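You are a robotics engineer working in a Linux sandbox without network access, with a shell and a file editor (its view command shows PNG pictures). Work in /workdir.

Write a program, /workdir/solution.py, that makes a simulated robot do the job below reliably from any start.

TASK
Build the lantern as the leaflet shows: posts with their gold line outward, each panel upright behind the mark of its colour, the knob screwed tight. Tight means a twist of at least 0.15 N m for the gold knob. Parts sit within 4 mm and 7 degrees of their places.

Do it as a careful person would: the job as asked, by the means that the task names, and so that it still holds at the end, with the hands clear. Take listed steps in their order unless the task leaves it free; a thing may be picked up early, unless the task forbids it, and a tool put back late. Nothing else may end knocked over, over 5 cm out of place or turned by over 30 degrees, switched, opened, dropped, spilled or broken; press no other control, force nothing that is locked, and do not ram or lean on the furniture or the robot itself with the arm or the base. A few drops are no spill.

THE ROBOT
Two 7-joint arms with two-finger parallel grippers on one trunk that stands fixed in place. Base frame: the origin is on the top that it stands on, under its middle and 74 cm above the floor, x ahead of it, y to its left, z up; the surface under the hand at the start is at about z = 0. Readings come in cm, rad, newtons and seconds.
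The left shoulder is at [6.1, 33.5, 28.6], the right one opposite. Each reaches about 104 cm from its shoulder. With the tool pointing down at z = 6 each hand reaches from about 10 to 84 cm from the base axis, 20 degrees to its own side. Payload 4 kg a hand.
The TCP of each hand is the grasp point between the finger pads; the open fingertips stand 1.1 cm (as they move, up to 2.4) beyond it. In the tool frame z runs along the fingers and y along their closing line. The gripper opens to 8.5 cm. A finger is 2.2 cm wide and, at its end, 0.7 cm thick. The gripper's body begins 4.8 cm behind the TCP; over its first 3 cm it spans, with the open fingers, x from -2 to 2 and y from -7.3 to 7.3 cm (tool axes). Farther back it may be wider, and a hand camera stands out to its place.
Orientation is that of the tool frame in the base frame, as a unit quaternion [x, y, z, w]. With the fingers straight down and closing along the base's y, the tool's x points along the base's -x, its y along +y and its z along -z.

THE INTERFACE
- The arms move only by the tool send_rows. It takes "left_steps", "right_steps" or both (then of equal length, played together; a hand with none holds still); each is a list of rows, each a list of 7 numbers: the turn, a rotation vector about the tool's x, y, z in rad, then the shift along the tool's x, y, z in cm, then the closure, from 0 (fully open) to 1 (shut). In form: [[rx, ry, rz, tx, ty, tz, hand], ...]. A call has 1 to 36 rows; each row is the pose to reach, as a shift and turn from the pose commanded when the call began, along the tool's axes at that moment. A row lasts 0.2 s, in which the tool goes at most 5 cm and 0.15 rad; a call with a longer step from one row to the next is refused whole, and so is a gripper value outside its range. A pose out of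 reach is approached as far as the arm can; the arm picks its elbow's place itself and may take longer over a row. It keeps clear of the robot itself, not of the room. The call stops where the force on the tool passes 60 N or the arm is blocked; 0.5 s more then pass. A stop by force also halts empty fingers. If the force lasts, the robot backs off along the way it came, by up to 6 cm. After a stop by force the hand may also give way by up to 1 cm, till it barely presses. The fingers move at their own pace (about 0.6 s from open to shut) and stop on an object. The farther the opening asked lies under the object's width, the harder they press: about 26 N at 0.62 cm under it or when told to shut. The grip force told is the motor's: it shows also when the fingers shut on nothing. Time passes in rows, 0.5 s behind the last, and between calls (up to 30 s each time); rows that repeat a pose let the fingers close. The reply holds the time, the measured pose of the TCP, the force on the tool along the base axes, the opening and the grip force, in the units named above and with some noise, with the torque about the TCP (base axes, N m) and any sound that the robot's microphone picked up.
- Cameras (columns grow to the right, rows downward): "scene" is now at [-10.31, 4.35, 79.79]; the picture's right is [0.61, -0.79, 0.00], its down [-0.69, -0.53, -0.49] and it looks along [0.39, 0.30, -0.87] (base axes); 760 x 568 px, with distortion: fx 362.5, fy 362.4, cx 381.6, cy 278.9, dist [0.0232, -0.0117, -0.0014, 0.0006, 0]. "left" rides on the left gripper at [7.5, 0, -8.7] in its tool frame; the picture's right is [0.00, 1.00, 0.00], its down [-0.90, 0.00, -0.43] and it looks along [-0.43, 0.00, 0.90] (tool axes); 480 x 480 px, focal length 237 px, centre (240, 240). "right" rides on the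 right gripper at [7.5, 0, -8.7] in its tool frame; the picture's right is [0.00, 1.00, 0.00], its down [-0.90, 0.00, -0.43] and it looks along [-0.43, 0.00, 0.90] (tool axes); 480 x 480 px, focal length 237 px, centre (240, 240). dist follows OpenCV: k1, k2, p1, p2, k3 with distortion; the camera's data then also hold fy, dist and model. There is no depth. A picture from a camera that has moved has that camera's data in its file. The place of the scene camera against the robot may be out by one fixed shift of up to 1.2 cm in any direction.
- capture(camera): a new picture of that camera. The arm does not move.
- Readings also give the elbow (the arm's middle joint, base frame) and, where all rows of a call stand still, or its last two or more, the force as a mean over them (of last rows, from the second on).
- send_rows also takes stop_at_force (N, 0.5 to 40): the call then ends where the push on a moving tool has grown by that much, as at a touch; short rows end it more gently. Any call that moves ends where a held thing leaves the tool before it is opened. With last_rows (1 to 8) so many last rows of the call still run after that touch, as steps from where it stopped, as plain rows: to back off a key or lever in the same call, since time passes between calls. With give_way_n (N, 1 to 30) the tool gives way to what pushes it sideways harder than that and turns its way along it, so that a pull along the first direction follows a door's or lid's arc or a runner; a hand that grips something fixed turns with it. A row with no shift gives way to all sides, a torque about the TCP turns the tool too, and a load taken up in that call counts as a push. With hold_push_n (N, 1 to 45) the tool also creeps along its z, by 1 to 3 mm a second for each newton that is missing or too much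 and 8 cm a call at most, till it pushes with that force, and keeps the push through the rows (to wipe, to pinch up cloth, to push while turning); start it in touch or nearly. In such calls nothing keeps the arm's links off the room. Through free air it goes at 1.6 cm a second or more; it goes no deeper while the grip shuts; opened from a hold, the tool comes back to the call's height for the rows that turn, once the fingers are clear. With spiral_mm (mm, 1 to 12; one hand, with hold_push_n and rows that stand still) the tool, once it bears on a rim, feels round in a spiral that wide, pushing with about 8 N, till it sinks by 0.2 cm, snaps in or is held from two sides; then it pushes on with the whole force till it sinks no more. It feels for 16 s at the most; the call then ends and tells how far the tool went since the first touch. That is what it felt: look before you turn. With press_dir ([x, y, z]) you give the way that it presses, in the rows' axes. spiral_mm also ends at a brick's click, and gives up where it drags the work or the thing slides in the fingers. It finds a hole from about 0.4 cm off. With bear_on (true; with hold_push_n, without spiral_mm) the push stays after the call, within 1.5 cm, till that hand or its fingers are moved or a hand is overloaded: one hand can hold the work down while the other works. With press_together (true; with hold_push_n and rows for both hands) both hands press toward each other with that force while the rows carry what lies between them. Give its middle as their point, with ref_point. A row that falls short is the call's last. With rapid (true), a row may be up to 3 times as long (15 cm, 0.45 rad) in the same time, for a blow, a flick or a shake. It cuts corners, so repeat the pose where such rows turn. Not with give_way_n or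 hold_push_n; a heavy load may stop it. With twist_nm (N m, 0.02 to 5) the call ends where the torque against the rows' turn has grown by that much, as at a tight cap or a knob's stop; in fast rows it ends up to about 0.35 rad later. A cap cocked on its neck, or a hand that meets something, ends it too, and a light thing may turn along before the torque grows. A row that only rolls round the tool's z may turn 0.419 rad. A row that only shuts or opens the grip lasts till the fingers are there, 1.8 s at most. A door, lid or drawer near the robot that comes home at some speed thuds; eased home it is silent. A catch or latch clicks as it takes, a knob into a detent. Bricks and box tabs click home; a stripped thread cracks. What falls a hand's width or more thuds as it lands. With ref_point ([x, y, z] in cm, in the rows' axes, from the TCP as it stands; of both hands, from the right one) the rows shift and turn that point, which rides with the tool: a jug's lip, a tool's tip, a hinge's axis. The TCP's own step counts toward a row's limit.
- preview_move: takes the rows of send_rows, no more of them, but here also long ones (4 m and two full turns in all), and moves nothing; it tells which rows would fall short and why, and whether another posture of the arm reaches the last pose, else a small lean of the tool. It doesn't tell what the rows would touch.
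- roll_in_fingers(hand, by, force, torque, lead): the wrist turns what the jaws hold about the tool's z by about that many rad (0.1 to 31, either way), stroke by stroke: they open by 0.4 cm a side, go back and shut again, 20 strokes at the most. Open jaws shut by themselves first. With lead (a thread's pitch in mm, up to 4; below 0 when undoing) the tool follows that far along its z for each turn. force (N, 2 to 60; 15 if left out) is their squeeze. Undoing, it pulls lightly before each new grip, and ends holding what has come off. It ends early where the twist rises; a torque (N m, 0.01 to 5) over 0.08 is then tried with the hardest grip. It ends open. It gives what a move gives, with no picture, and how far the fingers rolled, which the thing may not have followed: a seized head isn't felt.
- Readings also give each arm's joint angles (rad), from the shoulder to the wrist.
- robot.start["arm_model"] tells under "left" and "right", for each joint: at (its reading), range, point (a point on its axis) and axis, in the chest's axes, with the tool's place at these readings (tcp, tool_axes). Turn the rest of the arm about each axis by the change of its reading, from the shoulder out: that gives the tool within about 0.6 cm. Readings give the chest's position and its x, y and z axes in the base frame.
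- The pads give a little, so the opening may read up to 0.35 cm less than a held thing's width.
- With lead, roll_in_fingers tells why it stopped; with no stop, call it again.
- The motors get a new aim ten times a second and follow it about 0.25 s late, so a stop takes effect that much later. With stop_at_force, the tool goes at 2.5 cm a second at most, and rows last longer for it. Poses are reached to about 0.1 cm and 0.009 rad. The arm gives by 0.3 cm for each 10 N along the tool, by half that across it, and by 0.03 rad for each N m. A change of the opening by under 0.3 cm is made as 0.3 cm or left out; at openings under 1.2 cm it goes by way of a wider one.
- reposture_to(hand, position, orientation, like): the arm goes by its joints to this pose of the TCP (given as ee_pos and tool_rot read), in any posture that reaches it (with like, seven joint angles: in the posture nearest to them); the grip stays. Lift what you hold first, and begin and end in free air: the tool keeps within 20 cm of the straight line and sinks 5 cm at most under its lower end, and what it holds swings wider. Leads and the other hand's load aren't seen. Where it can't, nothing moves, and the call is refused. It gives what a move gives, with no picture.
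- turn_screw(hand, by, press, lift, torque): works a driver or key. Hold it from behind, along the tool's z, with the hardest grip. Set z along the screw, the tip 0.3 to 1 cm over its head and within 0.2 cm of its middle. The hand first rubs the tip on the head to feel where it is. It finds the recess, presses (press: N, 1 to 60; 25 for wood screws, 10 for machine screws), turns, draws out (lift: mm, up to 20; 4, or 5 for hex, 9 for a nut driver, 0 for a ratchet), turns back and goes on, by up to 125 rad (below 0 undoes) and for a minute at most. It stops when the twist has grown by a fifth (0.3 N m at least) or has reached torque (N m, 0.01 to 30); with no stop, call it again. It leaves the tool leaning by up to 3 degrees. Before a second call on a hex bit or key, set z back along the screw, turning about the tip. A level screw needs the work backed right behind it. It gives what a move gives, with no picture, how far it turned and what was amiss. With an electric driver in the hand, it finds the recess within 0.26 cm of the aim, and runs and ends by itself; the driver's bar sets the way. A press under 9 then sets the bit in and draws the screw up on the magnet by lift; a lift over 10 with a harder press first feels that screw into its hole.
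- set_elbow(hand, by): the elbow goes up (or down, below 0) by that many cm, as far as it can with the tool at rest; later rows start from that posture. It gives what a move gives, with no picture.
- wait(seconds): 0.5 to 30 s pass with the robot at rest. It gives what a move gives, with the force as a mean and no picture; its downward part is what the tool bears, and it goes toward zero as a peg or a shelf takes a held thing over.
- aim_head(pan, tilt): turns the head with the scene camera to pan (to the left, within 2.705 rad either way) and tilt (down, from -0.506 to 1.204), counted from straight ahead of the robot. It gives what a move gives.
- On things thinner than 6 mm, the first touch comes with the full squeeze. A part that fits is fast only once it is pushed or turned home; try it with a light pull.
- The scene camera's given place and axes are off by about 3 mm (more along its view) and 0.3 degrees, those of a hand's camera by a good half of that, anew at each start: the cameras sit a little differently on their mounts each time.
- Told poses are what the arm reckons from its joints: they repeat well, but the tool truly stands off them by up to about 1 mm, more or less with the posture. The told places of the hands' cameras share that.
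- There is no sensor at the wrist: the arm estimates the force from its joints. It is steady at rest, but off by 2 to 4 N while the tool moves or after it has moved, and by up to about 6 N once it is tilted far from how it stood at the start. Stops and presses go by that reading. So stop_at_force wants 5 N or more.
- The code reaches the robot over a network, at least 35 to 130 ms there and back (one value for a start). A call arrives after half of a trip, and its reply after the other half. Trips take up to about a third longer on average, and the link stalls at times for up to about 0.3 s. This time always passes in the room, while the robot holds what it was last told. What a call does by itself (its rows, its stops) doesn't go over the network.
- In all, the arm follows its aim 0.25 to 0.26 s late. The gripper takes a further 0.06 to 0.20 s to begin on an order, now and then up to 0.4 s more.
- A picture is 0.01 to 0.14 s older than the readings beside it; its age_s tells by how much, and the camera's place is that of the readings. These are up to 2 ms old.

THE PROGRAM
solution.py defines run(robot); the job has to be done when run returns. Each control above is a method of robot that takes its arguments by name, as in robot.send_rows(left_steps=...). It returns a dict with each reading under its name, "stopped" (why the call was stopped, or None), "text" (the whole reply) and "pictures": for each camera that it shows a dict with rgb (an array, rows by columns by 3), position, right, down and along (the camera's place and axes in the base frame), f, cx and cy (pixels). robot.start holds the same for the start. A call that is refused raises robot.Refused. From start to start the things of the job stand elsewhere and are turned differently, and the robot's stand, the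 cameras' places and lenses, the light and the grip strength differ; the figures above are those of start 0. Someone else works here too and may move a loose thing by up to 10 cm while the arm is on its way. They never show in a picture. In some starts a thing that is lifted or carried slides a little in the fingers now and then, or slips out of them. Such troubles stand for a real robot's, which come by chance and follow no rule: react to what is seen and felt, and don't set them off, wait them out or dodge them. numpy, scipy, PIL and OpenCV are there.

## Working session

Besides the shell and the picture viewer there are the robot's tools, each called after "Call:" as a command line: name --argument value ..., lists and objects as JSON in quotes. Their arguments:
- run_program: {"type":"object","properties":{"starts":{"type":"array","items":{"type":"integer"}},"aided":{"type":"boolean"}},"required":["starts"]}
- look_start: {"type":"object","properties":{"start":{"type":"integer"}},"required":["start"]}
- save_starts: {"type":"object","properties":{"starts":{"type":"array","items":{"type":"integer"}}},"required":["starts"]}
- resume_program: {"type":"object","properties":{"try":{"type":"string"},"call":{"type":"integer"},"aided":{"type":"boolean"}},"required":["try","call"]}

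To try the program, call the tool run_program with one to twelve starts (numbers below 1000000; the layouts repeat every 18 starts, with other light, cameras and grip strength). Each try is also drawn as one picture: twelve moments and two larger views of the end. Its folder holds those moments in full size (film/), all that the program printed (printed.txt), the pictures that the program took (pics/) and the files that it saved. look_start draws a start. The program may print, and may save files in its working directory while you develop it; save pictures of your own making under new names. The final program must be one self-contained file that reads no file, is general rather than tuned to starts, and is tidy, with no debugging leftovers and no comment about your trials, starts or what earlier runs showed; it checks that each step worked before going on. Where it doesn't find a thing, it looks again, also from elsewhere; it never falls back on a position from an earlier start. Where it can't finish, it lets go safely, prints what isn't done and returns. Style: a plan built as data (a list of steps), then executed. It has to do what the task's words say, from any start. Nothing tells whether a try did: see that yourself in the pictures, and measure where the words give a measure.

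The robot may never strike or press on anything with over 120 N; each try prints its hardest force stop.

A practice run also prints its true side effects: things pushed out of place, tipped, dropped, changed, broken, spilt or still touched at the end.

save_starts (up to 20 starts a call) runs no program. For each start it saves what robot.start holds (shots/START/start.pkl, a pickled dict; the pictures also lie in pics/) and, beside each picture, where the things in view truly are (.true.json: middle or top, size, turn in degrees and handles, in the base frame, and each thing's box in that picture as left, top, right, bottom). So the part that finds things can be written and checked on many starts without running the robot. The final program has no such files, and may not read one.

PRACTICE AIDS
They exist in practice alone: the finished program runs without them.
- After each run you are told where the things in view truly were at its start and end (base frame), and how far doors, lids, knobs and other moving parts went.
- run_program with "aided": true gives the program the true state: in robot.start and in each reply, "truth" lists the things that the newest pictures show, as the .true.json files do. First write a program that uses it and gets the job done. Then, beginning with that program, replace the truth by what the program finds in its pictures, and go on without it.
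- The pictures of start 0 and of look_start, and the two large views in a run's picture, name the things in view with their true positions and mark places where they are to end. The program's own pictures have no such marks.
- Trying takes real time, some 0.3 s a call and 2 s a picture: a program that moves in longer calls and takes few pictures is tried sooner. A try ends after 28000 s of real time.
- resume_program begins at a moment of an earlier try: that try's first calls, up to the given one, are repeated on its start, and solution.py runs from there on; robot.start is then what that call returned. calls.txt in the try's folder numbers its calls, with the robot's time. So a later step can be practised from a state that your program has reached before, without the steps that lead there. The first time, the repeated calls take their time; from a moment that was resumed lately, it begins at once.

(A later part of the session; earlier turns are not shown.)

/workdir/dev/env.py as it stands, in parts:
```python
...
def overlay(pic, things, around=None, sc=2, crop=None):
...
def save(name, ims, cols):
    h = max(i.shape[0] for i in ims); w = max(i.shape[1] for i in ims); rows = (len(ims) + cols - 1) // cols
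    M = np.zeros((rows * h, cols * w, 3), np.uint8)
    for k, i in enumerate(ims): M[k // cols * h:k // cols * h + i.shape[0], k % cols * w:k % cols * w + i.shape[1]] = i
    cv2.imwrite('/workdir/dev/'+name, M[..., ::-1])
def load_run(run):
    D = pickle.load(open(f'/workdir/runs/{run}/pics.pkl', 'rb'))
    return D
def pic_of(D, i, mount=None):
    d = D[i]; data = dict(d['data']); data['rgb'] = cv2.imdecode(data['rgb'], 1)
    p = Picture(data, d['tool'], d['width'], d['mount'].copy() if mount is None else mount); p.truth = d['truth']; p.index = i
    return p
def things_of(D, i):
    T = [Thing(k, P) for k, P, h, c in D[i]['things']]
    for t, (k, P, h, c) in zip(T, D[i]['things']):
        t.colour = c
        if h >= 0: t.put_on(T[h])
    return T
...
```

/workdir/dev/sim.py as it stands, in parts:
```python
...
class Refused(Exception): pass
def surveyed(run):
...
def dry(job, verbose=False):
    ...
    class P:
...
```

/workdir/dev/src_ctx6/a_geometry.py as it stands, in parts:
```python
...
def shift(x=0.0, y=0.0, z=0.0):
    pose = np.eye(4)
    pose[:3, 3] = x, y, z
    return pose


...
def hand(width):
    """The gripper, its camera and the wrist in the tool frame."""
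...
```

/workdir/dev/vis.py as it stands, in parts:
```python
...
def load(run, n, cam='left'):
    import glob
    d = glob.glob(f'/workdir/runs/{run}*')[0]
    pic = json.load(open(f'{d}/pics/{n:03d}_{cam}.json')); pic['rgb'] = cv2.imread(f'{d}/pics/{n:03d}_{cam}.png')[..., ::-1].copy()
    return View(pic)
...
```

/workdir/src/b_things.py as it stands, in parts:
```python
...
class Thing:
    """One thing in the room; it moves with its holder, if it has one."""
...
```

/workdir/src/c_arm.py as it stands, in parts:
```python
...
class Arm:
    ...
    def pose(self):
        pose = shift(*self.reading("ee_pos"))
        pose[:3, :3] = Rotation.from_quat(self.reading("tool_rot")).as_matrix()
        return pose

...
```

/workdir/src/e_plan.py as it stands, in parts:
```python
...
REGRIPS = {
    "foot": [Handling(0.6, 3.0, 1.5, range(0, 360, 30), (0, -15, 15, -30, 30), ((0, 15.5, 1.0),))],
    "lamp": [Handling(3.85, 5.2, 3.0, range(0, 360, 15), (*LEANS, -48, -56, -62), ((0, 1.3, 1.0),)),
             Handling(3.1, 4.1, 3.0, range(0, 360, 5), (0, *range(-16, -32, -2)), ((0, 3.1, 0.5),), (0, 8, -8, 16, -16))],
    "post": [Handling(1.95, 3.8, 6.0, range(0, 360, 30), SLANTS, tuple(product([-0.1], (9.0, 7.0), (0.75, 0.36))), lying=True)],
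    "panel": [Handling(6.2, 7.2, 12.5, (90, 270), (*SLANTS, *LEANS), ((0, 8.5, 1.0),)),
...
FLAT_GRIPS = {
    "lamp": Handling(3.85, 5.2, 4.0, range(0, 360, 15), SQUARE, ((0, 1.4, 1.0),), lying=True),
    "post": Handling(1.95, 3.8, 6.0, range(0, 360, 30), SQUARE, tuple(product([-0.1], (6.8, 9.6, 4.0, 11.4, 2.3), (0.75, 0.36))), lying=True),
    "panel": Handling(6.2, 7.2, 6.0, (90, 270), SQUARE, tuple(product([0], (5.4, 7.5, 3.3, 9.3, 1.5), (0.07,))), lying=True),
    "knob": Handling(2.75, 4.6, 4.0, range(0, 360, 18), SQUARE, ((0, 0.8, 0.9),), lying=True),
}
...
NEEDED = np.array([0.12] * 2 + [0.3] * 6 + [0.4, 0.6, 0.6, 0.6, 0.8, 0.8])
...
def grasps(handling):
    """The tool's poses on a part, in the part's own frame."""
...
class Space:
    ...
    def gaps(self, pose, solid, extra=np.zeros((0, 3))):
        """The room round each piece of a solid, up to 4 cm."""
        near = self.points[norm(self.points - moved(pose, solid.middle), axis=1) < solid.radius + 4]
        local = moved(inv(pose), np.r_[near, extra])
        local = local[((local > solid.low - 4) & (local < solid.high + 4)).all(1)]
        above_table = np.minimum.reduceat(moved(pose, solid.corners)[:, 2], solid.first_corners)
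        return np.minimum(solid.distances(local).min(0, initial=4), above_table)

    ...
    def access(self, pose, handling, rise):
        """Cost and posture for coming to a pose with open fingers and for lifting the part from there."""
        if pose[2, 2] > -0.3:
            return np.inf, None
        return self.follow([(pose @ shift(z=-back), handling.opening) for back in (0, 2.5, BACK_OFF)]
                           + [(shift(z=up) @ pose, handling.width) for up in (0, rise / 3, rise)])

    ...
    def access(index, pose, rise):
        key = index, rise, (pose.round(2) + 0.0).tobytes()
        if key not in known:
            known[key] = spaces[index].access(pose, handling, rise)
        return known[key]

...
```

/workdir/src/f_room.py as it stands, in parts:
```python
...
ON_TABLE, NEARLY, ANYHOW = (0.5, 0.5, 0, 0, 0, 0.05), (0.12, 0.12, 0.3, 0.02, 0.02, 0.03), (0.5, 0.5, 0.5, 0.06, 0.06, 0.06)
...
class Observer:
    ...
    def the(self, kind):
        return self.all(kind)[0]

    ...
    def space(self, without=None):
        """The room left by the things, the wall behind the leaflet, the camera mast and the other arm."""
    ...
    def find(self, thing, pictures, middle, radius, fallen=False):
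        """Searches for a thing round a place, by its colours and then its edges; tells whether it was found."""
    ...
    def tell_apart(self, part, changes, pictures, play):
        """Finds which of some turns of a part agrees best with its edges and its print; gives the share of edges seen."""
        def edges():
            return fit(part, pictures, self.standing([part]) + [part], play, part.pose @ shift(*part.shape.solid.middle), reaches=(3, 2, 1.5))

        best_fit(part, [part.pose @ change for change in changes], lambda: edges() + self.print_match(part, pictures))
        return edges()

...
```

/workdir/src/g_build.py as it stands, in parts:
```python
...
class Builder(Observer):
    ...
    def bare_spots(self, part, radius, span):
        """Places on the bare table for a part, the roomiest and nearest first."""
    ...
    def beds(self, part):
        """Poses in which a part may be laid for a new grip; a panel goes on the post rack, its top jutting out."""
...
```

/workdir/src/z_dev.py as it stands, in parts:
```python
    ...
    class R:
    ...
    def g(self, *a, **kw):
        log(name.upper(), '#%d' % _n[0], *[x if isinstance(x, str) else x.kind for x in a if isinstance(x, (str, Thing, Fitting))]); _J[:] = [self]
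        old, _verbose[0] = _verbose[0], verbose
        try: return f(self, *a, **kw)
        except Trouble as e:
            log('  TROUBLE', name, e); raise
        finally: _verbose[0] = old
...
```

```bash
cd /workdir; cat src/c_arm.py src/d_vision.py
```

```text
# ---------------------------------------------------------------- the arm

class Chain:
    """Forward and inverse kinematics of one arm."""

    def __init__(self, start, side):
        model = start["arm_model"][side]
        axes, origin = np.array(start["chest axes"], float).T, np.array(start["chest position"], float)
        self.at = np.array(model["at"])
        self.low, self.high = np.array(model["range"]).T
        self.points = np.array(model["point"]) @ axes.T + origin
        self.axes = np.array(model["axis"]) @ axes.T
        self.axes /= norm(self.axes, axis=1)[:, None]
        self.tcp = axes @ model["tcp"] + origin
        self.tool = Rotation.from_matrix(axes @ np.array(model["tool_axes"]).T).as_matrix()
        self.base = self.points[0, :2]
        self.shoulder = np.r_[self.base, self.points[1, 2]]
        upright, points, _ = self.forward(np.zeros(7))
        self.links = np.diff([*points[1::2, 2], upright[2, 3]])

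    def forward(self, angles):
        """The tool's pose, and a point on each joint's axis and its direction."""
        turn, offset = np.eye(3), np.zeros(3)
        points, axes = np.empty((7, 3)), np.empty((7, 3))
        for i in range(7):
            points[i], axes[i] = turn @ self.points[i] + offset, turn @ self.axes[i]
            turn = turn @ cv2.Rodrigues(self.axes[i] * (angles[i] - self.at[i]))[0]
            offset = points[i] - turn @ self.points[i]
        pose = shift(*(turn @ self.tcp + offset))
        pose[:3, :3] = turn @ self.tool
        return pose, points, axes

    def postures(self, pose, swivel):
        """Joint angles for a pose with the third joint at swivel, the links' small side offsets left out."""
        wrist = pose[:3, 3] - self.links[2] * pose[:3, 2] - self.shoulder
        upper, lower = self.links[:2]
        bend = np.arccos(np.clip((wrist @ wrist - upper ** 2 - lower ** 2) / (2 * upper * lower), -1, 1))
        ahead, aside = lower * np.sin(bend) * np.cos(swivel), lower * np.sin(bend) * np.sin(swivel)
        out = wrist[0] ** 2 + wrist[1] ** 2 - aside ** 2
        if out < 25 or not 0.3 < bend < self.high[3]:
            return []
        swing = np.arctan2(aside, out ** 0.5) - np.arctan2(wrist[1], wrist[0])
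        pitch = np.arctan2(out ** 0.5, wrist[2]) - np.arctan2(ahead, upper + lower * np.cos(bend))
        rest = (spin(Z, -swing) @ spin(Y, pitch) @ spin(Z, swivel) @ spin(Y, bend)).T[:3, :3] @ pose[:3, :3]
        both = [np.array([swing, pitch, swivel, bend, np.arctan2(flip * rest[1, 2], flip * rest[0, 2]),
                          flip * np.arccos(np.clip(rest[2, 2], -1, 1)), np.arctan2(-flip * rest[2, 1], flip * rest[2, 0])])
                for flip in (1, -1)]
        return [angles for angles in both if (abs(angles) < self.high - 0.09).all() and abs(swing) < 2.4]

    def reach(self, pose, near):
        """The posture for a pose that follows on from a near one, or None."""
        return next((angles for angles in self.postures(pose, near[2]) if abs(angles - near).max() < 1.3), None)

    def exact(self, pose, angles):
        """Corrects a posture for the links' side offsets."""
        for _ in range(3):
            now, points, axes = self.forward(angles)
            error = np.r_[(pose - now)[:3, 3] / 30, unscrew(pose @ inv(now))[3:]]
            jacobian = np.c_[np.cross(axes, now[:3, 3] - points) / 30, axes].T
            angles = angles + jacobian.T @ np.linalg.solve(jacobian @ jacobian.T + 1e-3 * np.eye(6), error)
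        return angles


class Arm:
    """Moves one arm and keeps track of what it was last told and what it read."""

    def __init__(self, robot, side):
        self.robot, self.side = robot, side
        self.chain = Chain(robot.start, side)
        self.reply = robot.start
        self.aim = self.pose
        self.closure = 1 - self.opening / OPEN
        self.held = 0

    def reading(self, name):
        return np.array(self.reply[f"{self.side}_{name}"], float)

    @property
    def pose(self):
        pose = shift(*self.reading("ee_pos"))
        pose[:3, :3] = Rotation.from_quat(self.reading("tool_rot")).as_matrix()
        return pose

    @property
    def angles(self):
        return self.reading("joint angles")

    @property
    def width(self):
        return float(self.reading("gripper_width"))

    @property
    def opening(self):
        """The width to the nearest mm, for the hand's shape."""
        return round(min(self.width, OPEN), 1)

    def call(self, control, aim, **arguments):
        """Runs one control; tells whether it was stopped."""
        try:
            self.reply = getattr(self.robot, control)(**arguments)
        except self.robot.Refused as refusal:
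            raise NoWay(f"the robot refused a move ({refusal})")
        stopped = self.reply["stopped"]
        self.aim = self.pose if stopped or aim is None else aim
        if "left the tool" in (stopped or "") or self.width < self.held / 2:
            self.held = 0
            raise Slipped("the part slipped out of the fingers")
        return bool(stopped)

    def rows(self, poses, **options):
        rows = [[*map(float, np.roll(unscrew(inv(self.aim) @ pose), 3)), self.closure] for pose in poses]
        return self.call("send_rows", None if "hold_push_n" in options else poses[-1], **{f"{self.side}_steps": rows}, **options)

    def line(self, goal, step=2.5, **options):
        """Goes straight to a pose and rests there; tells whether it was stopped on the way."""
        start, way = self.aim, unscrew(inv(self.aim) @ goal)
        count = int(max(1, np.ceil(norm(way[:3]) / step), np.ceil(norm(way[3:]) / 0.12)))
        poses = [start @ screw(way * k / count) for k in range(1, count + 1)] + [goal]
        return any(self.rows(poses[i:i + 36], **options) for i in range(0, len(poses), 36))

    def is_at(self, goal):
        miss = unscrew(inv(goal) @ self.pose)
        return norm(miss[:3]) < 0.35 and norm(miss[3:]) < 0.04

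    def go(self, goal, step=2.5, **options):
        """A straight move that has to arrive."""
        for _ in range(2):
            if self.line(goal, step, **options):
                raise Trouble("the hand met something on its way")
            if self.is_at(goal):
                return
            self.aim = self.pose
        raise Trouble("the arm fell short of its aim")

    def go_to(self, place):
        if norm(way := place - self.aim[:3, 3]) > 0.01:
            self.go(shift(*way) @ self.aim, step=2)

    def grip(self, width):
        self.closure, self.held = float(1 - width / OPEN), 0
        self.rows([self.aim] * 4)

    def swing(self, angles, pose=None):
        """Goes by the joints to a posture."""
        pose = self.chain.forward(angles)[0] if pose is None else pose
        if self.call("reposture_to", pose, hand=self.side, position=pose[:3, 3].tolist(),
                     orientation=Rotation.from_matrix(pose[:3, :3]).as_quat().tolist(), like=angles.tolist()):
            raise Trouble("the arm met something on its way")
        if not self.is_at(pose):
            self.aim = self.pose
            raise Trouble("the arm fell short of its aim")
# ---------------------------------------------------------------- pictures

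COLOURS = ["table", "any", "red", "brown", "tan", "white", "gold", "cream", "mark"]


def ramp(value, low, high):
    return np.clip((value - low) / (high - low), 0, 1)


def colour_maps(rgb, free):
    """How much each pixel speaks for (+) or against (-) each colour, judged against the blue table."""
    logs = np.log(rgb + 4)
    blue = free & (logs[..., 2] - logs[..., 0] > 0.2) & (logs[..., 2] - logs[..., 1] > 0.07) & (rgb[..., 2] > 45)
    if blue.sum() > 3000:
        logs = logs - np.median(logs[blue], axis=0) + np.log([104, 128, 154])
    warm, cool, light = logs[..., 0] - logs[..., 1], logs[..., 2] - logs[..., 1], logs[..., 1] - np.log(128)
    table = ramp(cool - warm, 0.14, 0.26) * ramp(cool, 0.03, 0.1)
    red = ramp(warm, 0.4, 0.65) * ramp(light + warm, -0.55, -0.3)
    brown = ramp(warm, -0.02, 0.08) * ramp(light + warm, 0.2, -0.1) * ramp(cool, -0.4, -0.25) * (1 - red)
    yellow = ramp(warm, 0.0, 0.08) * ramp(warm, 0.65, 0.45)
    tan = yellow * ramp(cool, -0.1, -0.2) * ramp(cool, -0.85, -0.65) * ramp(light, -0.9, -0.5)
    gold = yellow * ramp(cool, -0.35, -0.6)
    white = ramp(abs(warm), 0.18, 0.1) * ramp(abs(cool + 0.05), 0.25, 0.15) * ramp(light, -0.1, 0.15)
    cream = ramp(abs(warm - 0.22), 0.28, 0.2) * ramp(abs(cool + 0.12), 0.17, 0.1) * ramp(light, -0.9, -0.3)
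    against = [1 - table, red, brown, tan, white, gold, cream, np.maximum(red, ramp(light, 0.1, 0.3) * (1 - table))]
    return np.stack([1.3 * table - 0.3] + [colour - table for colour in against], -1).astype(np.float32)


@lru_cache(None)
def hand_mask(width, eye, focal, size):
    """Which pixels of the hand camera the hand itself leaves free."""
    eye = np.reshape(eye, (4, 4))
    u, v = np.meshgrid(*[(np.arange(0, size, 4) + 2 - size / 2) / focal] * 2)
    far = moved(eye, 40 * np.c_[u.ravel(), v.ravel(), np.ones(u.size)])
    hidden = Solid(hand(width).pieces[:-3]).hides(far, eye[:3, 3], slack=-0.15).reshape(u.shape)
    return cv2.resize(hidden.astype(np.float32), (size, size)) == 0


class Picture:
    """A picture of the hand camera; mount is the shared correction to the camera's told pose."""

    def __init__(self, data, tool, width, mount):
        self.told = shift(*data["position"])
        self.told[:3, :3] = Rotation.from_matrix(np.array([data["right"], data["down"], data["along"]]).T).as_matrix()
        self.mount, self.focal = mount, data["f"]
        self.centre = np.array([data["cx"], data["cy"]]) - 0.5
        self.size = len(data["rgb"])
        self.rgb = cv2.GaussianBlur(np.asarray(data["rgb"], np.float32), (0, 0), 0.7)
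        self.eye = inv(tool) @ self.told
        self.free = hand_mask(width, tuple(self.eye.round(2).ravel()), self.focal, self.size)
        self.maps = colour_maps(self.rgb, self.free)

    def imagined(self, tool):
        """The same camera with the tool elsewhere, to tell what would be in view."""
        other = copy(self)
        other.told = tool @ self.eye
        return other

    @property
    def pose(self):
        return self.told @ screw(self.mount)

    def pixels(self, points):
        local = moved(inv(self.pose), points)
        return local[..., :2] / np.maximum(local[..., 2:], 0.01) * self.focal + self.centre

    def cells(self, points, free):
        """The nearest row and column for each point, and whether the picture shows that place."""
        u, v = np.moveaxis(np.clip(self.pixels(points) + 0.5, 0, self.size - 1).astype(int), -1, 0)
        return v, u, (np.minimum(u, v) > 2) & (np.maximum(u, v) < self.size - 3) & free[v, u]

    def sample(self, pixels):
        flat = pixels.reshape(len(pixels), -1, 2).astype(np.float32)
        return cv2.remap(self.rgb, flat, None, cv2.INTER_LINEAR, borderMode=cv2.BORDER_REPLICATE).reshape(*pixels.shape[:-1], 3)

    def shows(self, points, things):
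        """Which points are in view and hidden by none of the things."""
        shown = self.cells(points, self.free)[2]
        for thing in things:
            back, solid = inv(thing.pose), thing.shape.solid
            local, eye = moved(back, points), moved(back, self.pose[:3, 3])
            rays = local - eye
            near = shown & (norm(np.cross(rays, solid.middle - eye), axis=1) < solid.radius * norm(rays, axis=1))
            if near.any():
                shown[near] = ~solid.hides(local[near], eye)
        return shown

    def without(self, things, margin=0, above=0):
        """The free pixels that show none of the things, their pieces that end below some height left out."""
        free = self.free.astype(np.uint8)
        for thing in things:
            for piece in thing.shape.solid.pieces:
                points = moved(thing.pose, piece.corners)
                points = points[moved(inv(self.pose), points)[:, 2] > 1]
                if len(points) > 2 and points[:, 2].max() > above:
                    cv2.fillConvexPoly(free, cv2.convexHull(self.pixels(points).round().astype(np.int32)), 0)
        return cv2.erode(free, np.ones((2 * margin + 1,) * 2)) > 0


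# ---------------------------------------------------------------- finding things by colour

def colour_codes(thing):
    return np.array([COLOURS.index(thing.colour or colour) for colour in thing.shape.colours])


def probes_of(thing, rest, members):
    """Points to look at on a thing in a resting pose, and on the table round it, with their colours."""
    parts = [(rest @ inv(thing.pose) @ member.pose, member.shape) for member in members]
    points = np.concatenate([moved(pose, shape.probes) for pose, shape in parts])
    normals = np.concatenate([shape.normals @ pose[:3, :3].T for pose, shape in parts])
    colours = np.concatenate([colour_codes(member) for member in members])
    outline = moved(rest, thing.shape.solid.corners)[:, :2]
    outline = outline[ConvexHull(outline).vertices]
    for a, b in zip(outline, np.roll(outline, -1, 0)):
        out = np.r_[b[1] - a[1], a[0] - b[0], 0] / norm(b - a)
        rim = np.c_[np.linspace(a, b, int(norm(b - a)) + 3)[1:-1], np.zeros(int(norm(b - a)) + 1)] + 0.7 * out
        points, normals = np.r_[points, rim], np.r_[normals, [out + 0.3 * Z] * len(rim)]
        colours = np.r_[colours, [0] * len(rim)]
    keep = normals[:, 2] > -0.5
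    for pose, shape in parts[1:]:
        keep &= (colours == 0) | ~shape.solid.hides(moved(inv(pose), points + 0.6 * normals), moved(inv(pose), 200 * Z))
    keep = np.flatnonzero(keep)
    keep = np.random.default_rng(0).permutation(keep)
    rank = np.array([(colours[keep[:i]] == colours[k]).sum() for i, k in enumerate(keep)])
    keep = keep[np.argsort(rank, kind="stable")][:min(200, (rank < 80).sum())]
    return points[keep], normals[keep], colours[keep]


def colour_score(places, probes, pictures, masks):
    """How well the colours agree, from -1 to 1, for each (x, y, yaw)."""
    points, normals, colours = probes
    cos, sin = np.cos(places[:, 2:]), np.sin(places[:, 2:])

    def turned(v):
        return np.stack([cos * v[:, 0] - sin * v[:, 1], sin * v[:, 0] + cos * v[:, 1], 0 * cos + v[:, 2]], -1)

    points, normals = turned(points) + places[:, None] * (1, 1, 0), turned(normals)
    total, count = 0, 0
    for picture, mask in zip(pictures, masks):
        v, u, seen = picture.cells(points, mask)
        seen &= np.einsum("ijk,ijk->ij", normals, picture.pose[:3, 3] - points) > 0
        total, count = total + picture.maps[v, u, colours] * seen, count + seen
    kinds = np.unique(colours)[:, None] == colours
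    return ((total @ kinds.T) / (count @ kinds.T + 0.15 * kinds.sum(1))).mean(1)


def agreement(things, pictures, around):
    """How well the colours agree with some things where they are believed to be."""
    scores = []
    for thing, picture in product(things, pictures):
        points, normals = moved(thing.pose, thing.shape.probes), thing.shape.normals @ thing.pose[:3, :3].T
        shown = ((picture.pose[:3, 3] - points) * normals).sum(1) > 0
        shown[shown] = picture.shows((points + 0.5 * normals)[shown], around)
        v, u, _ = picture.cells(points[shown], picture.free)
        scores += list(picture.maps[v, u, colour_codes(thing)[shown]])
    return np.mean(scores or [0])


def leaders(places, scores, each, count):
    """The best places, but only a few from each part of the table."""
    places = places[np.argsort(-scores)][:20 * count]
    cells = np.unique(places[:, :2] // 5, axis=0, return_inverse=True)[1].ravel()
    order = np.argsort(cells, kind="stable")
    rank = np.arange(len(order)) - np.searchsorted(cells[order], cells[order])
    return places[np.sort(order[rank < each])][:count]


def search(thing, pictures, known, middle, radius):
    """Likely places for a thing within a radius by its colours: (score, pose) pairs, the best first."""
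    masks = [picture.without(known) for picture in pictures]
    taken = cKDTree(np.concatenate([[(1e3, 1e3)]] + [moved(t.pose, t.shape.skin)[:, :2] for t in known]))
    pitch = np.clip(thing.shape.solid.radius / 6, 0.7, 2.5)
    axis = np.arange(-radius, radius + pitch, pitch)
    grid = np.array([xy for xy in product(axis, axis) if np.hypot(*xy) <= radius]) + middle[:2]
    spots = [picture.cells(np.c_[grid, np.full(len(grid), 1.0)], mask) for picture, mask in zip(pictures, masks)]
    filled = sum(picture.maps[v, u, 1] * seen for picture, (v, u, seen) in zip(pictures, spots)) > 0
    grid = grid[filled & (taken.query(grid)[0] > 1.0)]
    rng, found = np.random.default_rng(0), []
    for rest in thing.shape.rests if len(grid) else ():
        probes = probes_of(thing, rest, thing.group)
        repeat = thing.shape.repeat if tilt(rest) < 0.1 else 2 * np.pi
        yaws = np.arange(0, repeat + 1e-6, 0.2 if pitch > 1 else 0.5) + heading(thing.pose) - repeat / 2
        places = np.array([(*xy, yaw) for xy in grid for yaw in yaws
                           if thing.kind != "leaflet" or xy @ (np.cos(yaw), np.sin(yaw)) < 0])
        for count, each, keep in ((15, 40, 4000), (60, 8, 400), (None, 2, 24)):
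            few = [array[:count] for array in probes]
            scores = np.concatenate([colour_score(chunk, few, pictures, masks)
                                     for chunk in np.array_split(places, len(places) // 10000 + 1)])
            places = leaders(places, scores, each, keep)
        for spread in (0.6, 0.5, 0.4, 0.25, 0.15, 0.1):
            trials = places + rng.normal(size=(16, *places.shape)) * spread * (pitch, pitch, 0.25 * (repeat > 0))
            trials[0] = places
            scores = colour_score(trials.reshape(-1, 3), probes, pictures, masks).reshape(16, -1)
            places = trials[scores.argmax(0), np.arange(len(places))]
        found += [(score, shift(*place[:2]) @ spin(Z, place[2]) @ rest) for score, place in zip(scores.max(0), places)]
    return sorted(found, key=lambda pair: -pair[0])


def search_fallen(thing, pictures, known, middle, radius):
    """Likely poses for a thing that may lie or lean any way within a radius: (score, pose) pairs, the best first."""
    rng, solid = np.random.default_rng(0), thing.shape.solid
    few = rng.permutation(len(thing.shape.probes))[:120]
    probes, colours = thing.shape.probes[few] - solid.middle, colour_codes(thing)[few]
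    main = np.bincount(colours).argmax()
    masks = [picture.without(known, margin=2, above=3) for picture in pictures]

    def evidence(points, codes, normals=None):
        total, count = 0, 0
        for picture, mask in zip(pictures, masks):
            v, u, seen = picture.cells(points, mask)
            sight = points - picture.pose[:3, 3]
            facing = 1 if normals is None else abs(np.einsum("ijk,ijk->ij", normals, sight)) / norm(sight, axis=2)
            total, count = total + (picture.maps[v, u, codes] - 0.25) * seen * facing, count + seen
        return total / (count + 3) - (points[..., 2] < -0.2)

    def scores(places, count):
        axes = Rotation.from_rotvec(places[:, 3:]).as_matrix().transpose(0, 2, 1)
        return evidence(probes[:count] @ axes + places[:, None, :3], colours[:count], thing.shape.normals[few[:count]] @ axes).mean(1)

    axis = np.arange(-radius, radius, 0.9)
    grid = np.stack(np.meshgrid(axis + middle[0], axis + middle[1], np.arange(0.5, 16, 0.9)), -1).reshape(-1, 3)
    places = np.repeat(leaders(grid, evidence(grid, main), 100, 500), 120, axis=0)
    places = np.c_[places, Rotation.random(len(places), random_state=0).as_rotvec()]
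    for count, keep, spread in ((12, 600, 1.2), (25, 400, 1.0), (40, 200, 0.8), (40, 100, 0.6), (60, 60, 0.5),
                                (60, 40, 0.4), (120, 30, 0.3), (120, 30, 0.2), (120, 30, 0.1)):
        places = leaders(places, scores(places, count), keep // 3, keep)
        for _ in range(2):
            trials = places + rng.normal(size=(12, *places.shape)) * spread * np.repeat((1, 1.5 / solid.radius), 3)
            trials[0] = places
            places = trials[scores(trials.reshape(-1, 6), count).reshape(12, -1).argmax(0), np.arange(len(places))]
    found = [(score, screw(place) @ shift(*-solid.middle)) for score, place in zip(scores(places, None), places)]
    return sorted(found, key=lambda pair: -pair[0])


# ---------------------------------------------------------------- fitting things by their edges

def visible_edges(picture, things, around):
    """Points on the outlines and creases that a picture should show, with the edges' directions and bright sides."""
    edges = np.concatenate([thing.shape.edges @ thing.pose[:3, :3].T + np.outer([1, 0, 0, 0, 0], thing.place)
                            for thing in things])
    point, along, first, second, bright = edges.transpose(1, 0, 2)
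    sight = picture.pose[:3, 3] - point
    sight /= norm(sight, axis=1)[:, None]
    facing = np.sort([(first * sight).sum(1), (second * sight).sum(1)], axis=0)
    keep = (facing[1] > 0) & ((facing[0] < 0) | (facing[0] > 0.15) & ((first * second).sum(1) < 0.6) & ~bright.any(1))
    keep &= abs((along * sight).sum(1)) < 0.97
    keep[keep] = picture.shows(point[keep], around)
    return point[keep], along[keep], bright[keep]


def find_edges(picture, things, around, reach):
    """Looks across each visible edge for the step in colour: points, pixel normals, pixels, found."""
    point, along, bright = visible_edges(picture, things, around)
    if not len(point):
        return point, np.zeros((0, 2)), np.zeros((0, 2)), np.zeros(0, bool)
    pixel = picture.pixels(point)
    tangent = picture.pixels(point + 0.01 * along) - pixel
    tangent /= norm(tangent, axis=1)[:, None]
    normal = tangent[:, ::-1] * (-1, 1)
    across = np.arange(-reach - 2, reach + 2.1, 0.25)
    spots = pixel[:, None, None] + normal[:, None, None] * across[:, None, None] + tangent[:, None, None] * [[-1], [0], [1]]
    profile = picture.sample(spots).mean(2)
    rise, across = profile[:, 4:] - profile[:, :-4], across[2:-2]
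    lighter = ((picture.pixels(point + 0.01 * bright) - pixel) * normal).sum(1)
    slope = norm(rise, axis=-1) * (rise.sum(2) * lighter[:, None] >= 0)
    peaks = (slope >= np.roll(slope, 1, 1)) & (slope >= np.roll(slope, -1, 1)) & (abs(across) <= reach)
    best = (np.sqrt(slope) * peaks * np.exp(-(across / reach) ** 2)).argmax(1)
    height = (slope * peaks)[np.arange(len(best)), best]
    weight = np.clip(slope - 0.7 * height[:, None], 0, None) * (abs(across - across[best, None]) < 1.3) + 1e-9
    offset = (weight * across).sum(1) / weight.sum(1)
    return point, normal, pixel + normal * offset[:, None], height > 3


def fit(thing, pictures, around, play, frame=None, mount_play=(0,) * 6, reaches=(5, 3, 2, 1.5, 1.5), members=None):
    """Moves a thing until its edges lie on those in the pictures; gives the share that do, across its worst direction.

    play is how far it is likely to be off along and about the axes of frame, by default its own pose.
    With mount_play the camera's mount is corrected along with it.
    """
    frame, play = thing.pose if frame is None else frame, np.r_[play, mount_play]
    axes, start, change = frame[:3, :3], inv(frame) @ thing.pose, np.zeros(12)
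    for reach in reaches:
        rows, misses = [np.zeros((0, 12))], []
        pivot = frame[:3, 3] + axes @ (change * play)[:3]
        for picture in pictures:
            point, normal, pixel, found = find_edges(picture, members or thing.group, around, reach)
            local = moved(inv(picture.pose), point)
            slope = np.c_[normal, -(normal * local[:, :2]).sum(1) / local[:, 2]] * picture.focal / local[:, 2:]
            push = slope @ picture.pose[:3, :3].T
            rows.append(np.c_[push @ axes, np.cross(point - pivot, push) @ axes, -slope, -np.cross(local, slope)])
            misses += list(np.where(found, ((pixel - picture.pixels(point)) * normal).sum(1), 1e3))
        rows, misses, step = np.concatenate(rows), np.array(misses), np.zeros(12)
        ways, rows = (rows[:, :3] / norm(rows[:, :3], axis=1)[:, None])[:, play[:3] > 0], rows * play
        if (misses < 1e3).sum() < 8:
            return 0.0
        for scale in np.geomspace(reach, max(0.35, reach / 5), 6):
            weight = 1 / (1 + ((misses - rows @ step) / scale) ** 2) ** 2
            step = np.linalg.solve((rows.T * weight) @ rows + np.eye(12), (rows.T * weight) @ misses - change)
        change += step
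        thing.move_to(frame @ screw((change * play)[:6]) @ start)
        pictures[0].mount += (step * play)[6:]
    met, doubt = ways[abs(misses - rows @ step) < 0.8], 4 * np.eye(ways.shape[1])
    worst = eigvalsh(met.T @ met + doubt, ways.T @ ways + doubt)[0]
    return min(len(met) / (len(ways) + 8), worst + 0.15)


def best_fit(thing, starts, merit, favour=0.025):
    """Fits a thing from several poses and leaves it at the best result; the first start is favoured."""
    results = []
    for start in starts:
        thing.move_to(start)
        results.append((merit() + favour * (not results), thing.pose))
    best, pose = max(results, key=lambda result: result[0], default=(0, thing.pose))
    thing.move_to(pose)
    return best
```

```bash
cd /workdir; cat dev/env.py dev/t36.py dev/sim.py dev/sim2.py
```

```text
import pickle, glob, json, time, sys
for f in ['a_geometry','b_things','c_arm','d_vision','e_plan','f_room','g_build']: exec(compile(open(f'/workdir/src/{f}.py').read(), f, 'exec'))
np.set_printoptions(precision=3, suppress=True, linewidth=170)
def tool_of(r, side='left'):
    T = shift(*r[side+'_ee_pos']); T[:3,:3] = Rotation.from_quat(r[side+'_tool_rot']).as_matrix(); return T
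def survey(run):
    V = pickle.load(open(glob.glob(f'/workdir/runs/{run}/views.pkl')[0],'rb')); mount = np.zeros(6)
    truth = {}
    for p, r, t in V:
        for x in t or []: truth[(x['name'], tuple(x['centre']))] = x
    return [Picture(p, tool_of(r), r['left_gripper_width'], mount) for p, r, t in V], list(truth.values())
def true_thing(t):
    kind = t['name'].split()[-1]
    P = shift(t['centre'][0], t['centre'][1], t['foot_top_z'][0]) @ spin(Z, t['yaw']*DEG)
    if kind == 'post': P = P @ shift(0.16)
    if kind == 'knob' and t['tilt'] > 45: P = P @ shift(0, 1.65, 1.33) @ spin(X, np.pi/2)
    th = Thing(kind, P); th.colour = t['name'].split()[0]; return th
def overlay(pic, things, around=None, sc=2, crop=None):
    im = cv2.resize(np.clip(pic.rgb,0,255).astype(np.uint8), None, fx=sc, fy=sc, interpolation=cv2.INTER_CUBIC)
    if things:
        pt, n, px, f = find_edges(pic, things, around or things, 1.5)
        for a, b, ok in zip(pic.pixels(pt), px, f):
            cv2.circle(im, tuple(((a+.5)*sc).astype(int)), 1, (0,255,0) if ok and norm(a-b)<.8 else (255,0,255), -1)
    if crop is not None:
        c, h = ((pic.pixels(crop[0])+.5)*sc).astype(int), int(crop[1]*sc)
        im = np.pad(im, ((h,h),(h,h),(0,0))); c = np.clip(c, 0, 480*sc); im = im[c[1]:c[1]+2*h, c[0]:c[0]+2*h]
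    return im
def save(name, ims, cols):
    h = max(i.shape[0] for i in ims); w = max(i.shape[1] for i in ims); rows = (len(ims) + cols - 1) // cols
    M = np.zeros((rows * h, cols * w, 3), np.uint8)
    for k, i in enumerate(ims): M[k // cols * h:k // cols * h + i.shape[0], k % cols * w:k % cols * w + i.shape[1]] = i
    cv2.imwrite('/workdir/dev/'+name, M[..., ::-1])
def load_run(run):
    D = pickle.load(open(f'/workdir/runs/{run}/pics.pkl', 'rb'))
    return D
def pic_of(D, i, mount=None):
    d = D[i]; data = dict(d['data']); data['rgb'] = cv2.imdecode(data['rgb'], 1)
    p = Picture(data, d['tool'], d['width'], d['mount'].copy() if mount is None else mount); p.truth = d['truth']; p.index = i
    return p
def things_of(D, i):
    T = [Thing(k, P) for k, P, h, c in D[i]['things']]
    for t, (k, P, h, c) in zip(T, D[i]['things']):
        t.colour = c
        if h >= 0: t.put_on(T[h])
    return T
class Fake:
    def __init__(s, n): s.start = pickle.load(open(f'/workdir/shots/{n}/start.pkl', 'rb'))
def fake_job(n):
    job = Builder(Fake(n)); idle = job.idle
    pose = shift(z=36 - idle.aim[2, 3]) @ idle.aim; out = pose[:2, 3] - idle.chain.base
    pose = shift(*(out * (20 / norm(out) - 1))) @ pose
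    q = idle.angles
    for t in np.linspace(0, 1, 10): q = idle.chain.exact(shift(*(pose[:3,3]-idle.aim[:3,3])*t) @ idle.aim, q)
    idle.reply = dict(idle.reply); idle.reply['right_joint angles'] = q; idle.reply['right_ee_pos'] = pose[:3, 3]
    return job
def topview(things, marks=(), sc=5):
    im = np.full((120*sc, 120*sc, 3), 255, np.uint8); px = lambda p: (np.c_[105 - p[:,1], 105 - p[:,0]] * sc).astype(np.int32)
    col = dict(any=(90,90,90), red=(220,30,30), brown=(100,60,40), tan=(220,180,120), white=(200,200,200), gold=(230,190,0))
    for r in (25, 62, 84): cv2.circle(im, tuple(px(np.array([[6,33]]))[0]), r*sc, (180,180,255))
    cv2.circle(im, tuple(px(np.array([[6,33]]))[0]), 5*sc, (0,0,255))
    for t in things:
        for pc in t.shape.solid.pieces: cv2.fillConvexPoly(im, cv2.convexHull(px(moved(t.pose, pc.corners))), col[pc.colour])
    for k, m in enumerate(marks): cv2.putText(im, str(k), tuple(px(np.array([m]))[0]), 0, 0.5, (0,120,0), 2)
    return im
import sys; sys.argv=sys.argv[:1]
exec(open('/workdir/dev/sim.py').read())
for run,ids in (('025_start39',(55,56,57,58)),('025_start36',(90,91,92,93))):
  for flip in (0,1):
    D=load_run(run); job=surveyed(run); job.things=things_of(D,ids[0]); P=[pic_of(D,i) for i in ids]; part=Thing('post',np.eye(4))
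    t=[t for p in P for t in p.truth if t['name'].endswith('post') and t['tilt']>20][0]
    job.find(part,P,np.array(t['centre']),12,True); job.things.append(part)
    print(job.tell_apart(part,part.shape.likenesses,P,ANYHOW), part.pose[:3,2], part.pose[:3,0])
    if flip: part.move_to(part.pose@shift(z=13.6)@spin(X,np.pi))
    out,st=dry(job); t0=time.time()
    try: job.bring(POST); out.append('tilt %.0f'%np.degrees(tilt(part.pose)))
    except Trouble as e: out.append(str(e))
    print(run,'%.0fs'%(time.time()-t0),*out)
# kinematic dry run of the plan on surveyed layouts
exec(open('/workdir/dev/env.py').read())
class Refused(Exception): pass
def surveyed(run):
    D=load_run(run); n=int(run.split('start')[1]); job=fake_job(n%18); job.overview=P=[pic_of(D,i,job.mount) for i in range(7)]
    i=next((i for i,d in enumerate(D) if i>16 and any(c for *_,c in d['things'])),None)
    if i is not None:
        job.things=things_of(D,i)
    else:
        for kind in KINDS:
            thing=Thing(kind,np.eye(4)); content,slots=CONTENTS.get(kind,(None,[]))
            for slot in slots: Thing(content,slot,thing)
            if job.find(thing,P,job.chain.base+(35,10),68): job.things+=thing.group
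        for k,p in enumerate(job.all('panel')): p.colour='red' if k<3 else 'cream'
    job.marks=['red','cream']*3
    return job
def dry(job, verbose=False):
    arm=job.arm; arm.reply=dict(arm.reply); st=dict(swings=0,loaded=0,high=0)
    def setq(q,pose):
        arm.reply['left_joint angles']=q; arm.reply['left_ee_pos']=pose[:3,3]; arm.reply['left_tool_rot']=Rotation.from_matrix(pose[:3,:3]).as_quat(); arm.aim=pose
    def rows(poses,**o):
        for p in poses:
            q=job.chain.exact(p,arm.angles)
            if norm(unscrew(inv(p)@job.chain.forward(q)[0]))>0.3 or (abs(q)>job.chain.high).any(): raise Trouble('sim: short %s'%q)
            setq(q,p)
            if o.get('stop_at_force')==7 and job.load and (p@job.load.pose)[2,3]<job.load.move.goal[2,3]: return True
        return False
    def swing(q,pose=None):
        setq(q,job.chain.forward(q)[0] if pose is None else pose); st['swings']+=1
        if job.load: st['loaded']+=1; st['high']=max(st['high'],moved(arm.pose@job.load.pose,job.load.part.shape.solid.corners)[:,2].min())
    def grip(w): arm.reply['left_gripper_width']=w; arm.held=0
    arm.rows,arm.swing,arm.grip=rows,swing,grip
    job.pinch=lambda move: grip(move.handling.width)
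    for n in ('look_at','locate','close_views','check_seated','measure_load'): setattr(job,n,lambda *a,**k:None)
    job.examine=lambda p: True; job.foot_has_moved=lambda: False; job.read_foot=lambda: None
    def look_again():
        while job.lost:
            p,l=job.lost.pop(); job.things+=p.group; p.put_on(l[0][1])
        grip(OPEN); job.travel(shift(*job.chain.base,42)@shift(30)@pointing_down(0,0)@spin(Z,.5))
    job.look_again=look_again
    class P:
        free=None; maps=np.ones((1,1,1))
        def cells(s,pts,f):
            z=np.zeros(pts.shape[:-1],int); l=job.the('leaflet'); loc=moved(inv(l.pose),pts)
            ok=sum(p.cells(pts,p.free)[2]&(p.maps[p.cells(pts,p.free)[:2]+(0,)]>.5) for p in ov)>0
            for t in start: ok|=norm(pts[...,:2]-t[:2],axis=-1)<t[2]
            return z,z,ok
    ov=job.overview; start=[(*t.place[:2],t.shape.solid.radius+2) for t in job.things if t.kind in('lamp','crown','roof','knob')]; job.overview=[P()]
    job.roll=lambda *a: True; job.turn_home=lambda m: grip(4.6)
    out=[]; _m=job.moves
    def moves(*a):
        r=_m(*a)
        if r: out.append('%s%.0f@%d'%(r[0].part.kind[:2],r[0].cost,round(np.degrees(np.arcsin(-r[0].grasp[2,0])))))
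        return r
    job.moves=moves; _s=job.set_aside
    def set_aside(part,*a):
        was=part.place.copy(); n=len(out); r=_s(part,*a); out[n:]=out[n:][-1:]; out.append('[ASIDE %s %s by %.0f tilt %.0f]'%(part.kind,r,norm(part.place-was),np.degrees(tilt(part.pose)))); return r
    job.set_aside=set_aside
    rows([shift(z=k)@arm.aim for k in range(8)])
    return out,st
def play(job,out,first='put the lamp'):
    k=next(i for i,s in enumerate(PLAN) if s.name.startswith(first))
    for step in PLAN[k:]:
        for attempt in range(3):
            try:
                if attempt: job.recover()
                getattr(job,step.action.__name__)(*step.arguments); job.variety=0; break
            except Trouble as e: out.append('<<%s: %s>>'%(step.name,e))
        else: return
if __name__=='__main__':
  for run in sys.argv[1:]:
    job=surveyed(run); t0=time.time(); out,st=dry(job); play(job,out)
    print(run,'r=%.0f'%norm(job.the('foot').place[:2]-job.chain.base),'%.0fs'%(time.time()-t0),st['swings'],st['loaded'],'%.0f'%st['high'],' '.join(out),flush=True)
# kinematic dry run of recoveries: a part lies on the table near its home
import sys; a=sys.argv; sys.argv=a[:1]
exec(open('/workdir/dev/sim.py').read())
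kind=a[1]; rng=np.random.default_rng(1)
for run in a[2:]:
  for rep in range(3):
    job=surveyed(run); out,st=dry(job); foot=job.the('foot')
    if kind in('panel','knob'):
        for p,c in zip(job.all('post'),CORNERS): p.move_to(foot.pose@c@shift(z=.6)); p.put_on(foot)
    if kind!='lamp': job.the('lamp').move_to(foot.pose@shift(z=2)); job.the('lamp').put_on(foot)
    if kind=='knob':
        for p,c in zip(job.all('panel'),RED_PANEL.seats): p.move_to(foot.pose@c[0]); p.put_on(foot)
        for k,z in (('crown',CROWN_SEAT),('roof',ROOF_SEAT)): job.the(k).move_to(foot.pose@shift(z=z)); job.the(k).put_on(foot)
    part=job.all(kind)[rng.integers(len(job.all(kind)))]; home=part.place.copy(); part.put_on(None); sp=job.space(part)
    for _ in range(500):
        part.move_to(shift(*(home[:2]+rng.normal(size=2)*7),5)@spin(Z,rng.random()*6.3)@spin(X,np.pi/2)@spin(Z,rng.random()*6.3*(kind!='panel')))
        pl=part.shape.hull.planes; part.move_to(part.laid_flat(pl[abs(pl[:,2])<.01]))
        pts=moved(part.pose,part.shape.skin)*(1,1,0)
        if cKDTree(sp.points[:,:2]).query(pts[:,:2])[0].min()>1 and all(job.overview[0].cells(pts[None],None)[2][0]): break
    t0=time.time(); gap=cKDTree(sp.points[:,:2]).query(pts[:,:2])[0].min()
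    try:
        f={'post':POST,'panel':RED_PANEL._replace(colour=part.colour),'knob':KNOB,'lamp':LAMP}[kind]; job.bring(f); out.append('OK' if job.load.part is part else 'OTHER')
    except Trouble as e: out.append(str(e))
    print(run[-3:],'r %.0f gap %.1f %.0fs'%(norm(pts.mean(0)[:2]-job.chain.base),gap,time.time()-t0),*out,flush=True)
```

```bash
cd /workdir; cat > dev/t37.py <<'EOF'
import sys; sys.argv=sys.argv[:1]
exec(open('/workdir/dev/sim.py').read())
ims=[]
for run,ids in (('025_start39',(55,56,57,58)),('025_start36',(90,91,92,93))):
    D=load_run(run); job=surveyed(run); job.things=things_of(D,ids[0]); P=[pic_of(D,i) for i in ids]; part=Thing('post',np.eye(4))
    t=[t for p in P for t in p.truth if t['name'].endswith('post') and t['tilt']>20][0]
    job.find(part,P,np.array(t['centre']),12,True); job.things.append(part)
    print(job.tell_apart(part,part.shape.likenesses,P,ANYHOW), part.pose[:3,2], part.pose[:3,0], part.place, job.the('foot').place, t)
    ims+= [overlay(p,[part],job.things,sc=1) for p in P[:2]]
    sp=job.space(part)
    for name,h in (('regrip',REGRIPS['post'][0]),('flat',FLAT_GRIPS['post'])):
        ok=[(round(sp.access(part.pose@g.pose,h,h.rise)[0],1)) for g in grasps(h)]
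        print(name,len(ok),sum(np.isfinite(ok)),sum((part.pose@g.pose)[2,2]<-0.3 for g in grasps(h)))
    out,st=dry(job)
    print('beds',len(job.beds(part)), 'spots', job.bare_spots(part,8.9,(40,56)), job.bare_spots(part,1,(32,55)))
save('o.png',ims,2)
EOF
python dev/t37.py
```

```text
0.7033567525370804 [ 0.967 -0.253  0.003] [-0.067 -0.268 -0.961] [47.81  51.833  2.653] [51.952 47.567  0.   ] {'name': 'lantern post', 'centre': [54.5, 50.3, 2.8], 'size': [1.6, 2.2, 13.6], 'yaw': -105.0, 'tilt': 90, 'foot_top_z': [1.7, 3.8]}
regrip 384 0 128
flat 1200 0 400
beds 0 spots [] [array([41.983, 66.991]), array([45.983, 62.991]), array([47.983, 30.991])]
0.7670961347869177 [ 0.127 -0.992  0.001] [ 0.525  0.066 -0.848] [24.974 58.652  2.552] [30.115 47.002  0.   ] {'name': 'lantern post', 'centre': [25.7, 51.9, 2.7], 'size': [1.6, 2.2, 13.6], 'yaw': 7.0, 'tilt': 90, 'foot_top_z': [1.5, 3.9]}
regrip 384 0 152
flat 1200 23 500
beds 6 spots [array([46.007, 70.989])] [array([44.007, 70.989]), array([12.007, 84.989])]
```

View /workdir/dev/o.png

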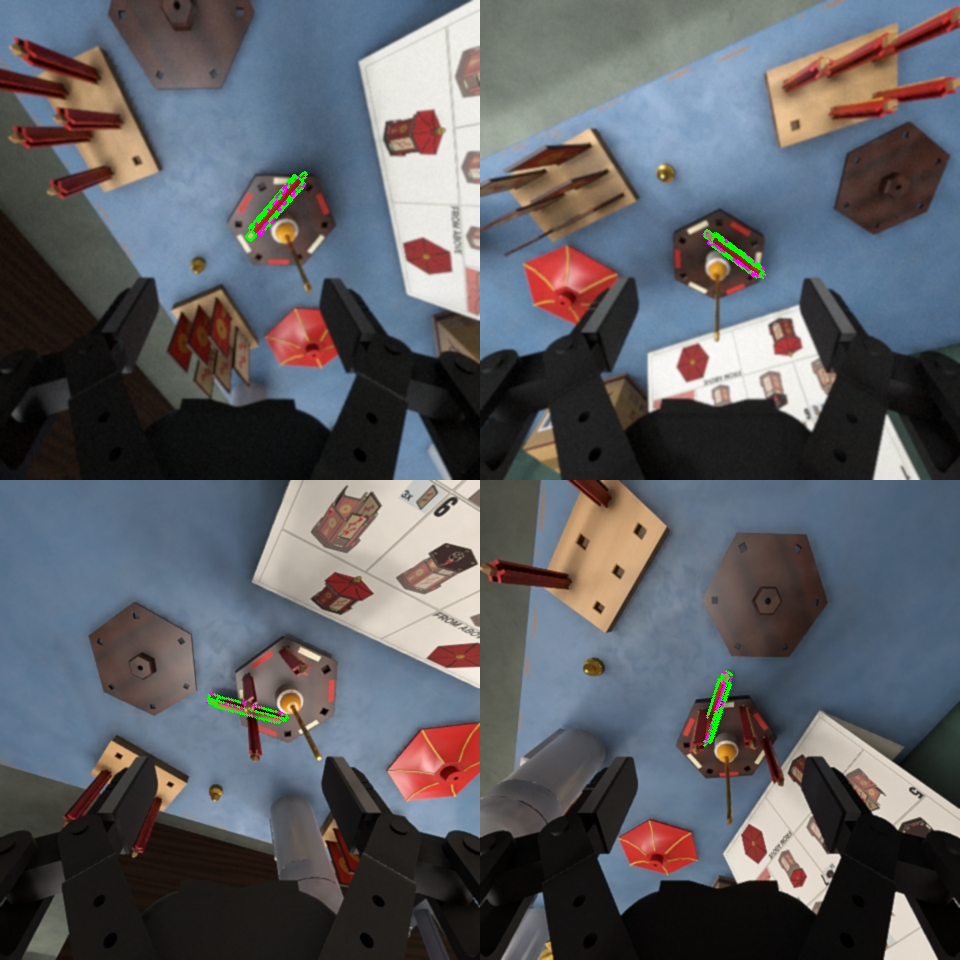

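```bash
cd /workdir; cat > dev/t38.py <<'EOF'
import sys; sys.argv=sys.argv[:1]
exec(open('/workdir/dev/sim.py').read())
import os
if not os.path.exists('dev/fallen.pkl'):
  C=[]
  for run,ids in (('025_start39',(55,56,57,58)),('025_start36',(90,91,92,93))):
    D=load_run(run); job=surveyed(run); job.things=things_of(D,ids[0]); P=[pic_of(D,i) for i in ids]; part=Thing('post',np.eye(4))
    t=[t for p in P for t in p.truth if t['name'].endswith('post') and t['tilt']>20][0]
    job.find(part,P,np.array(t['centre']),12,True); job.things.append(part); job.tell_apart(part,part.shape.likenesses,P,ANYHOW); C.append((run,ids[0],part.pose))
  pickle.dump(C,open('dev/fallen.pkl','wb'))
for run,i,pose in pickle.load(open('dev/fallen.pkl','rb')):
    D=load_run(run); job=surveyed(run); job.things=things_of(D,i); part=Thing('post',pose); job.things.append(part); sp=job.space(part)
    h=FLAT_GRIPS['post']; R=[]
    for g,key in zip(grasps(h),product(h.yaws,h.leans,h.rolls,h.spots)):
        p=part.pose@g.pose
        if p[2,2]>-0.3: continue
        stops=[(p@shift(z=-b),h.opening) for b in (0,2.5,7)]+[(shift(z=u)@p,h.width) for u in (0,2,6)]
        r=np.array([sp.gaps(a,hand(w))/NEEDED for a,w in stops]); R.append((r.min(),np.unravel_index(r.argmin(),r.shape),key,np.isfinite(sp.access(p,h,h.rise)[0])))
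    R.sort(key=lambda r:-r[0])
    for r in R[:12]: print('%.2f'%r[0],*map(int,r[1]),r[2],r[3])
EOF
python dev/t38.py
```

```text
0.64 0 1 (0, 110, 0, (-0.1, 11.4, 0.36)) False
0.64 0 0 (180, -110, 0, (-0.1, 11.4, 0.36)) False
0.62 0 1 (210, -70, 0, (-0.1, 9.6, 0.36)) False
0.48 0 1 (0, 45, 0, (-0.1, 11.4, 0.36)) False
0.42 0 1 (0, 70, 0, (-0.1, 11.4, 0.36)) False
0.42 0 0 (180, -70, 0, (-0.1, 11.4, 0.36)) False
0.25 0 1 (0, 45, 0, (-0.1, 11.4, 0.75)) False
0.23 0 1 (0, 70, 0, (-0.1, 9.6, 0.36)) False
0.23 0 0 (180, -70, 0, (-0.1, 9.6, 0.36)) False
0.22 2 12 (180, -45, 0, (-0.1, 11.4, 0.75)) False
0.17 0 1 (0, 45, 0, (-0.1, 9.6, 0.36)) False
0.17 0 0 (180, -45, 0, (-0.1, 9.6, 0.36)) False
5.00 0 12 (150, -135, 0, (-0.1, 2.3, 0.75)) True
5.00 0 12 (150, -135, 0, (-0.1, 2.3, 0.36)) True
4.21 0 10 (180, -135, 0, (-0.1, 4.0, 0.36)) True
4.09 0 10 (120, -135, 0, (-0.1, 2.3, 0.36)) True
3.90 0 10 (180, -135, 0, (-0.1, 2.3, 0.36)) True
3.89 0 2 (150, -135, 0, (-0.1, 4.0, 0.36)) True
3.79 0 10 (180, -135, 0, (-0.1, 4.0, 0.75)) True
3.68 0 10 (120, -135, 0, (-0.1, 2.3, 0.75)) True
3.44 0 10 (180, -135, 0, (-0.1, 2.3, 0.75)) True
3.15 0 10 (0, 110, 0, (-0.1, 2.3, 0.36)) True
3.10 0 11 (180, -110, 0, (-0.1, 2.3, 0.36)) True
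2.97 0 10 (0, 110, 0, (-0.1, 2.3, 0.75)) True
```

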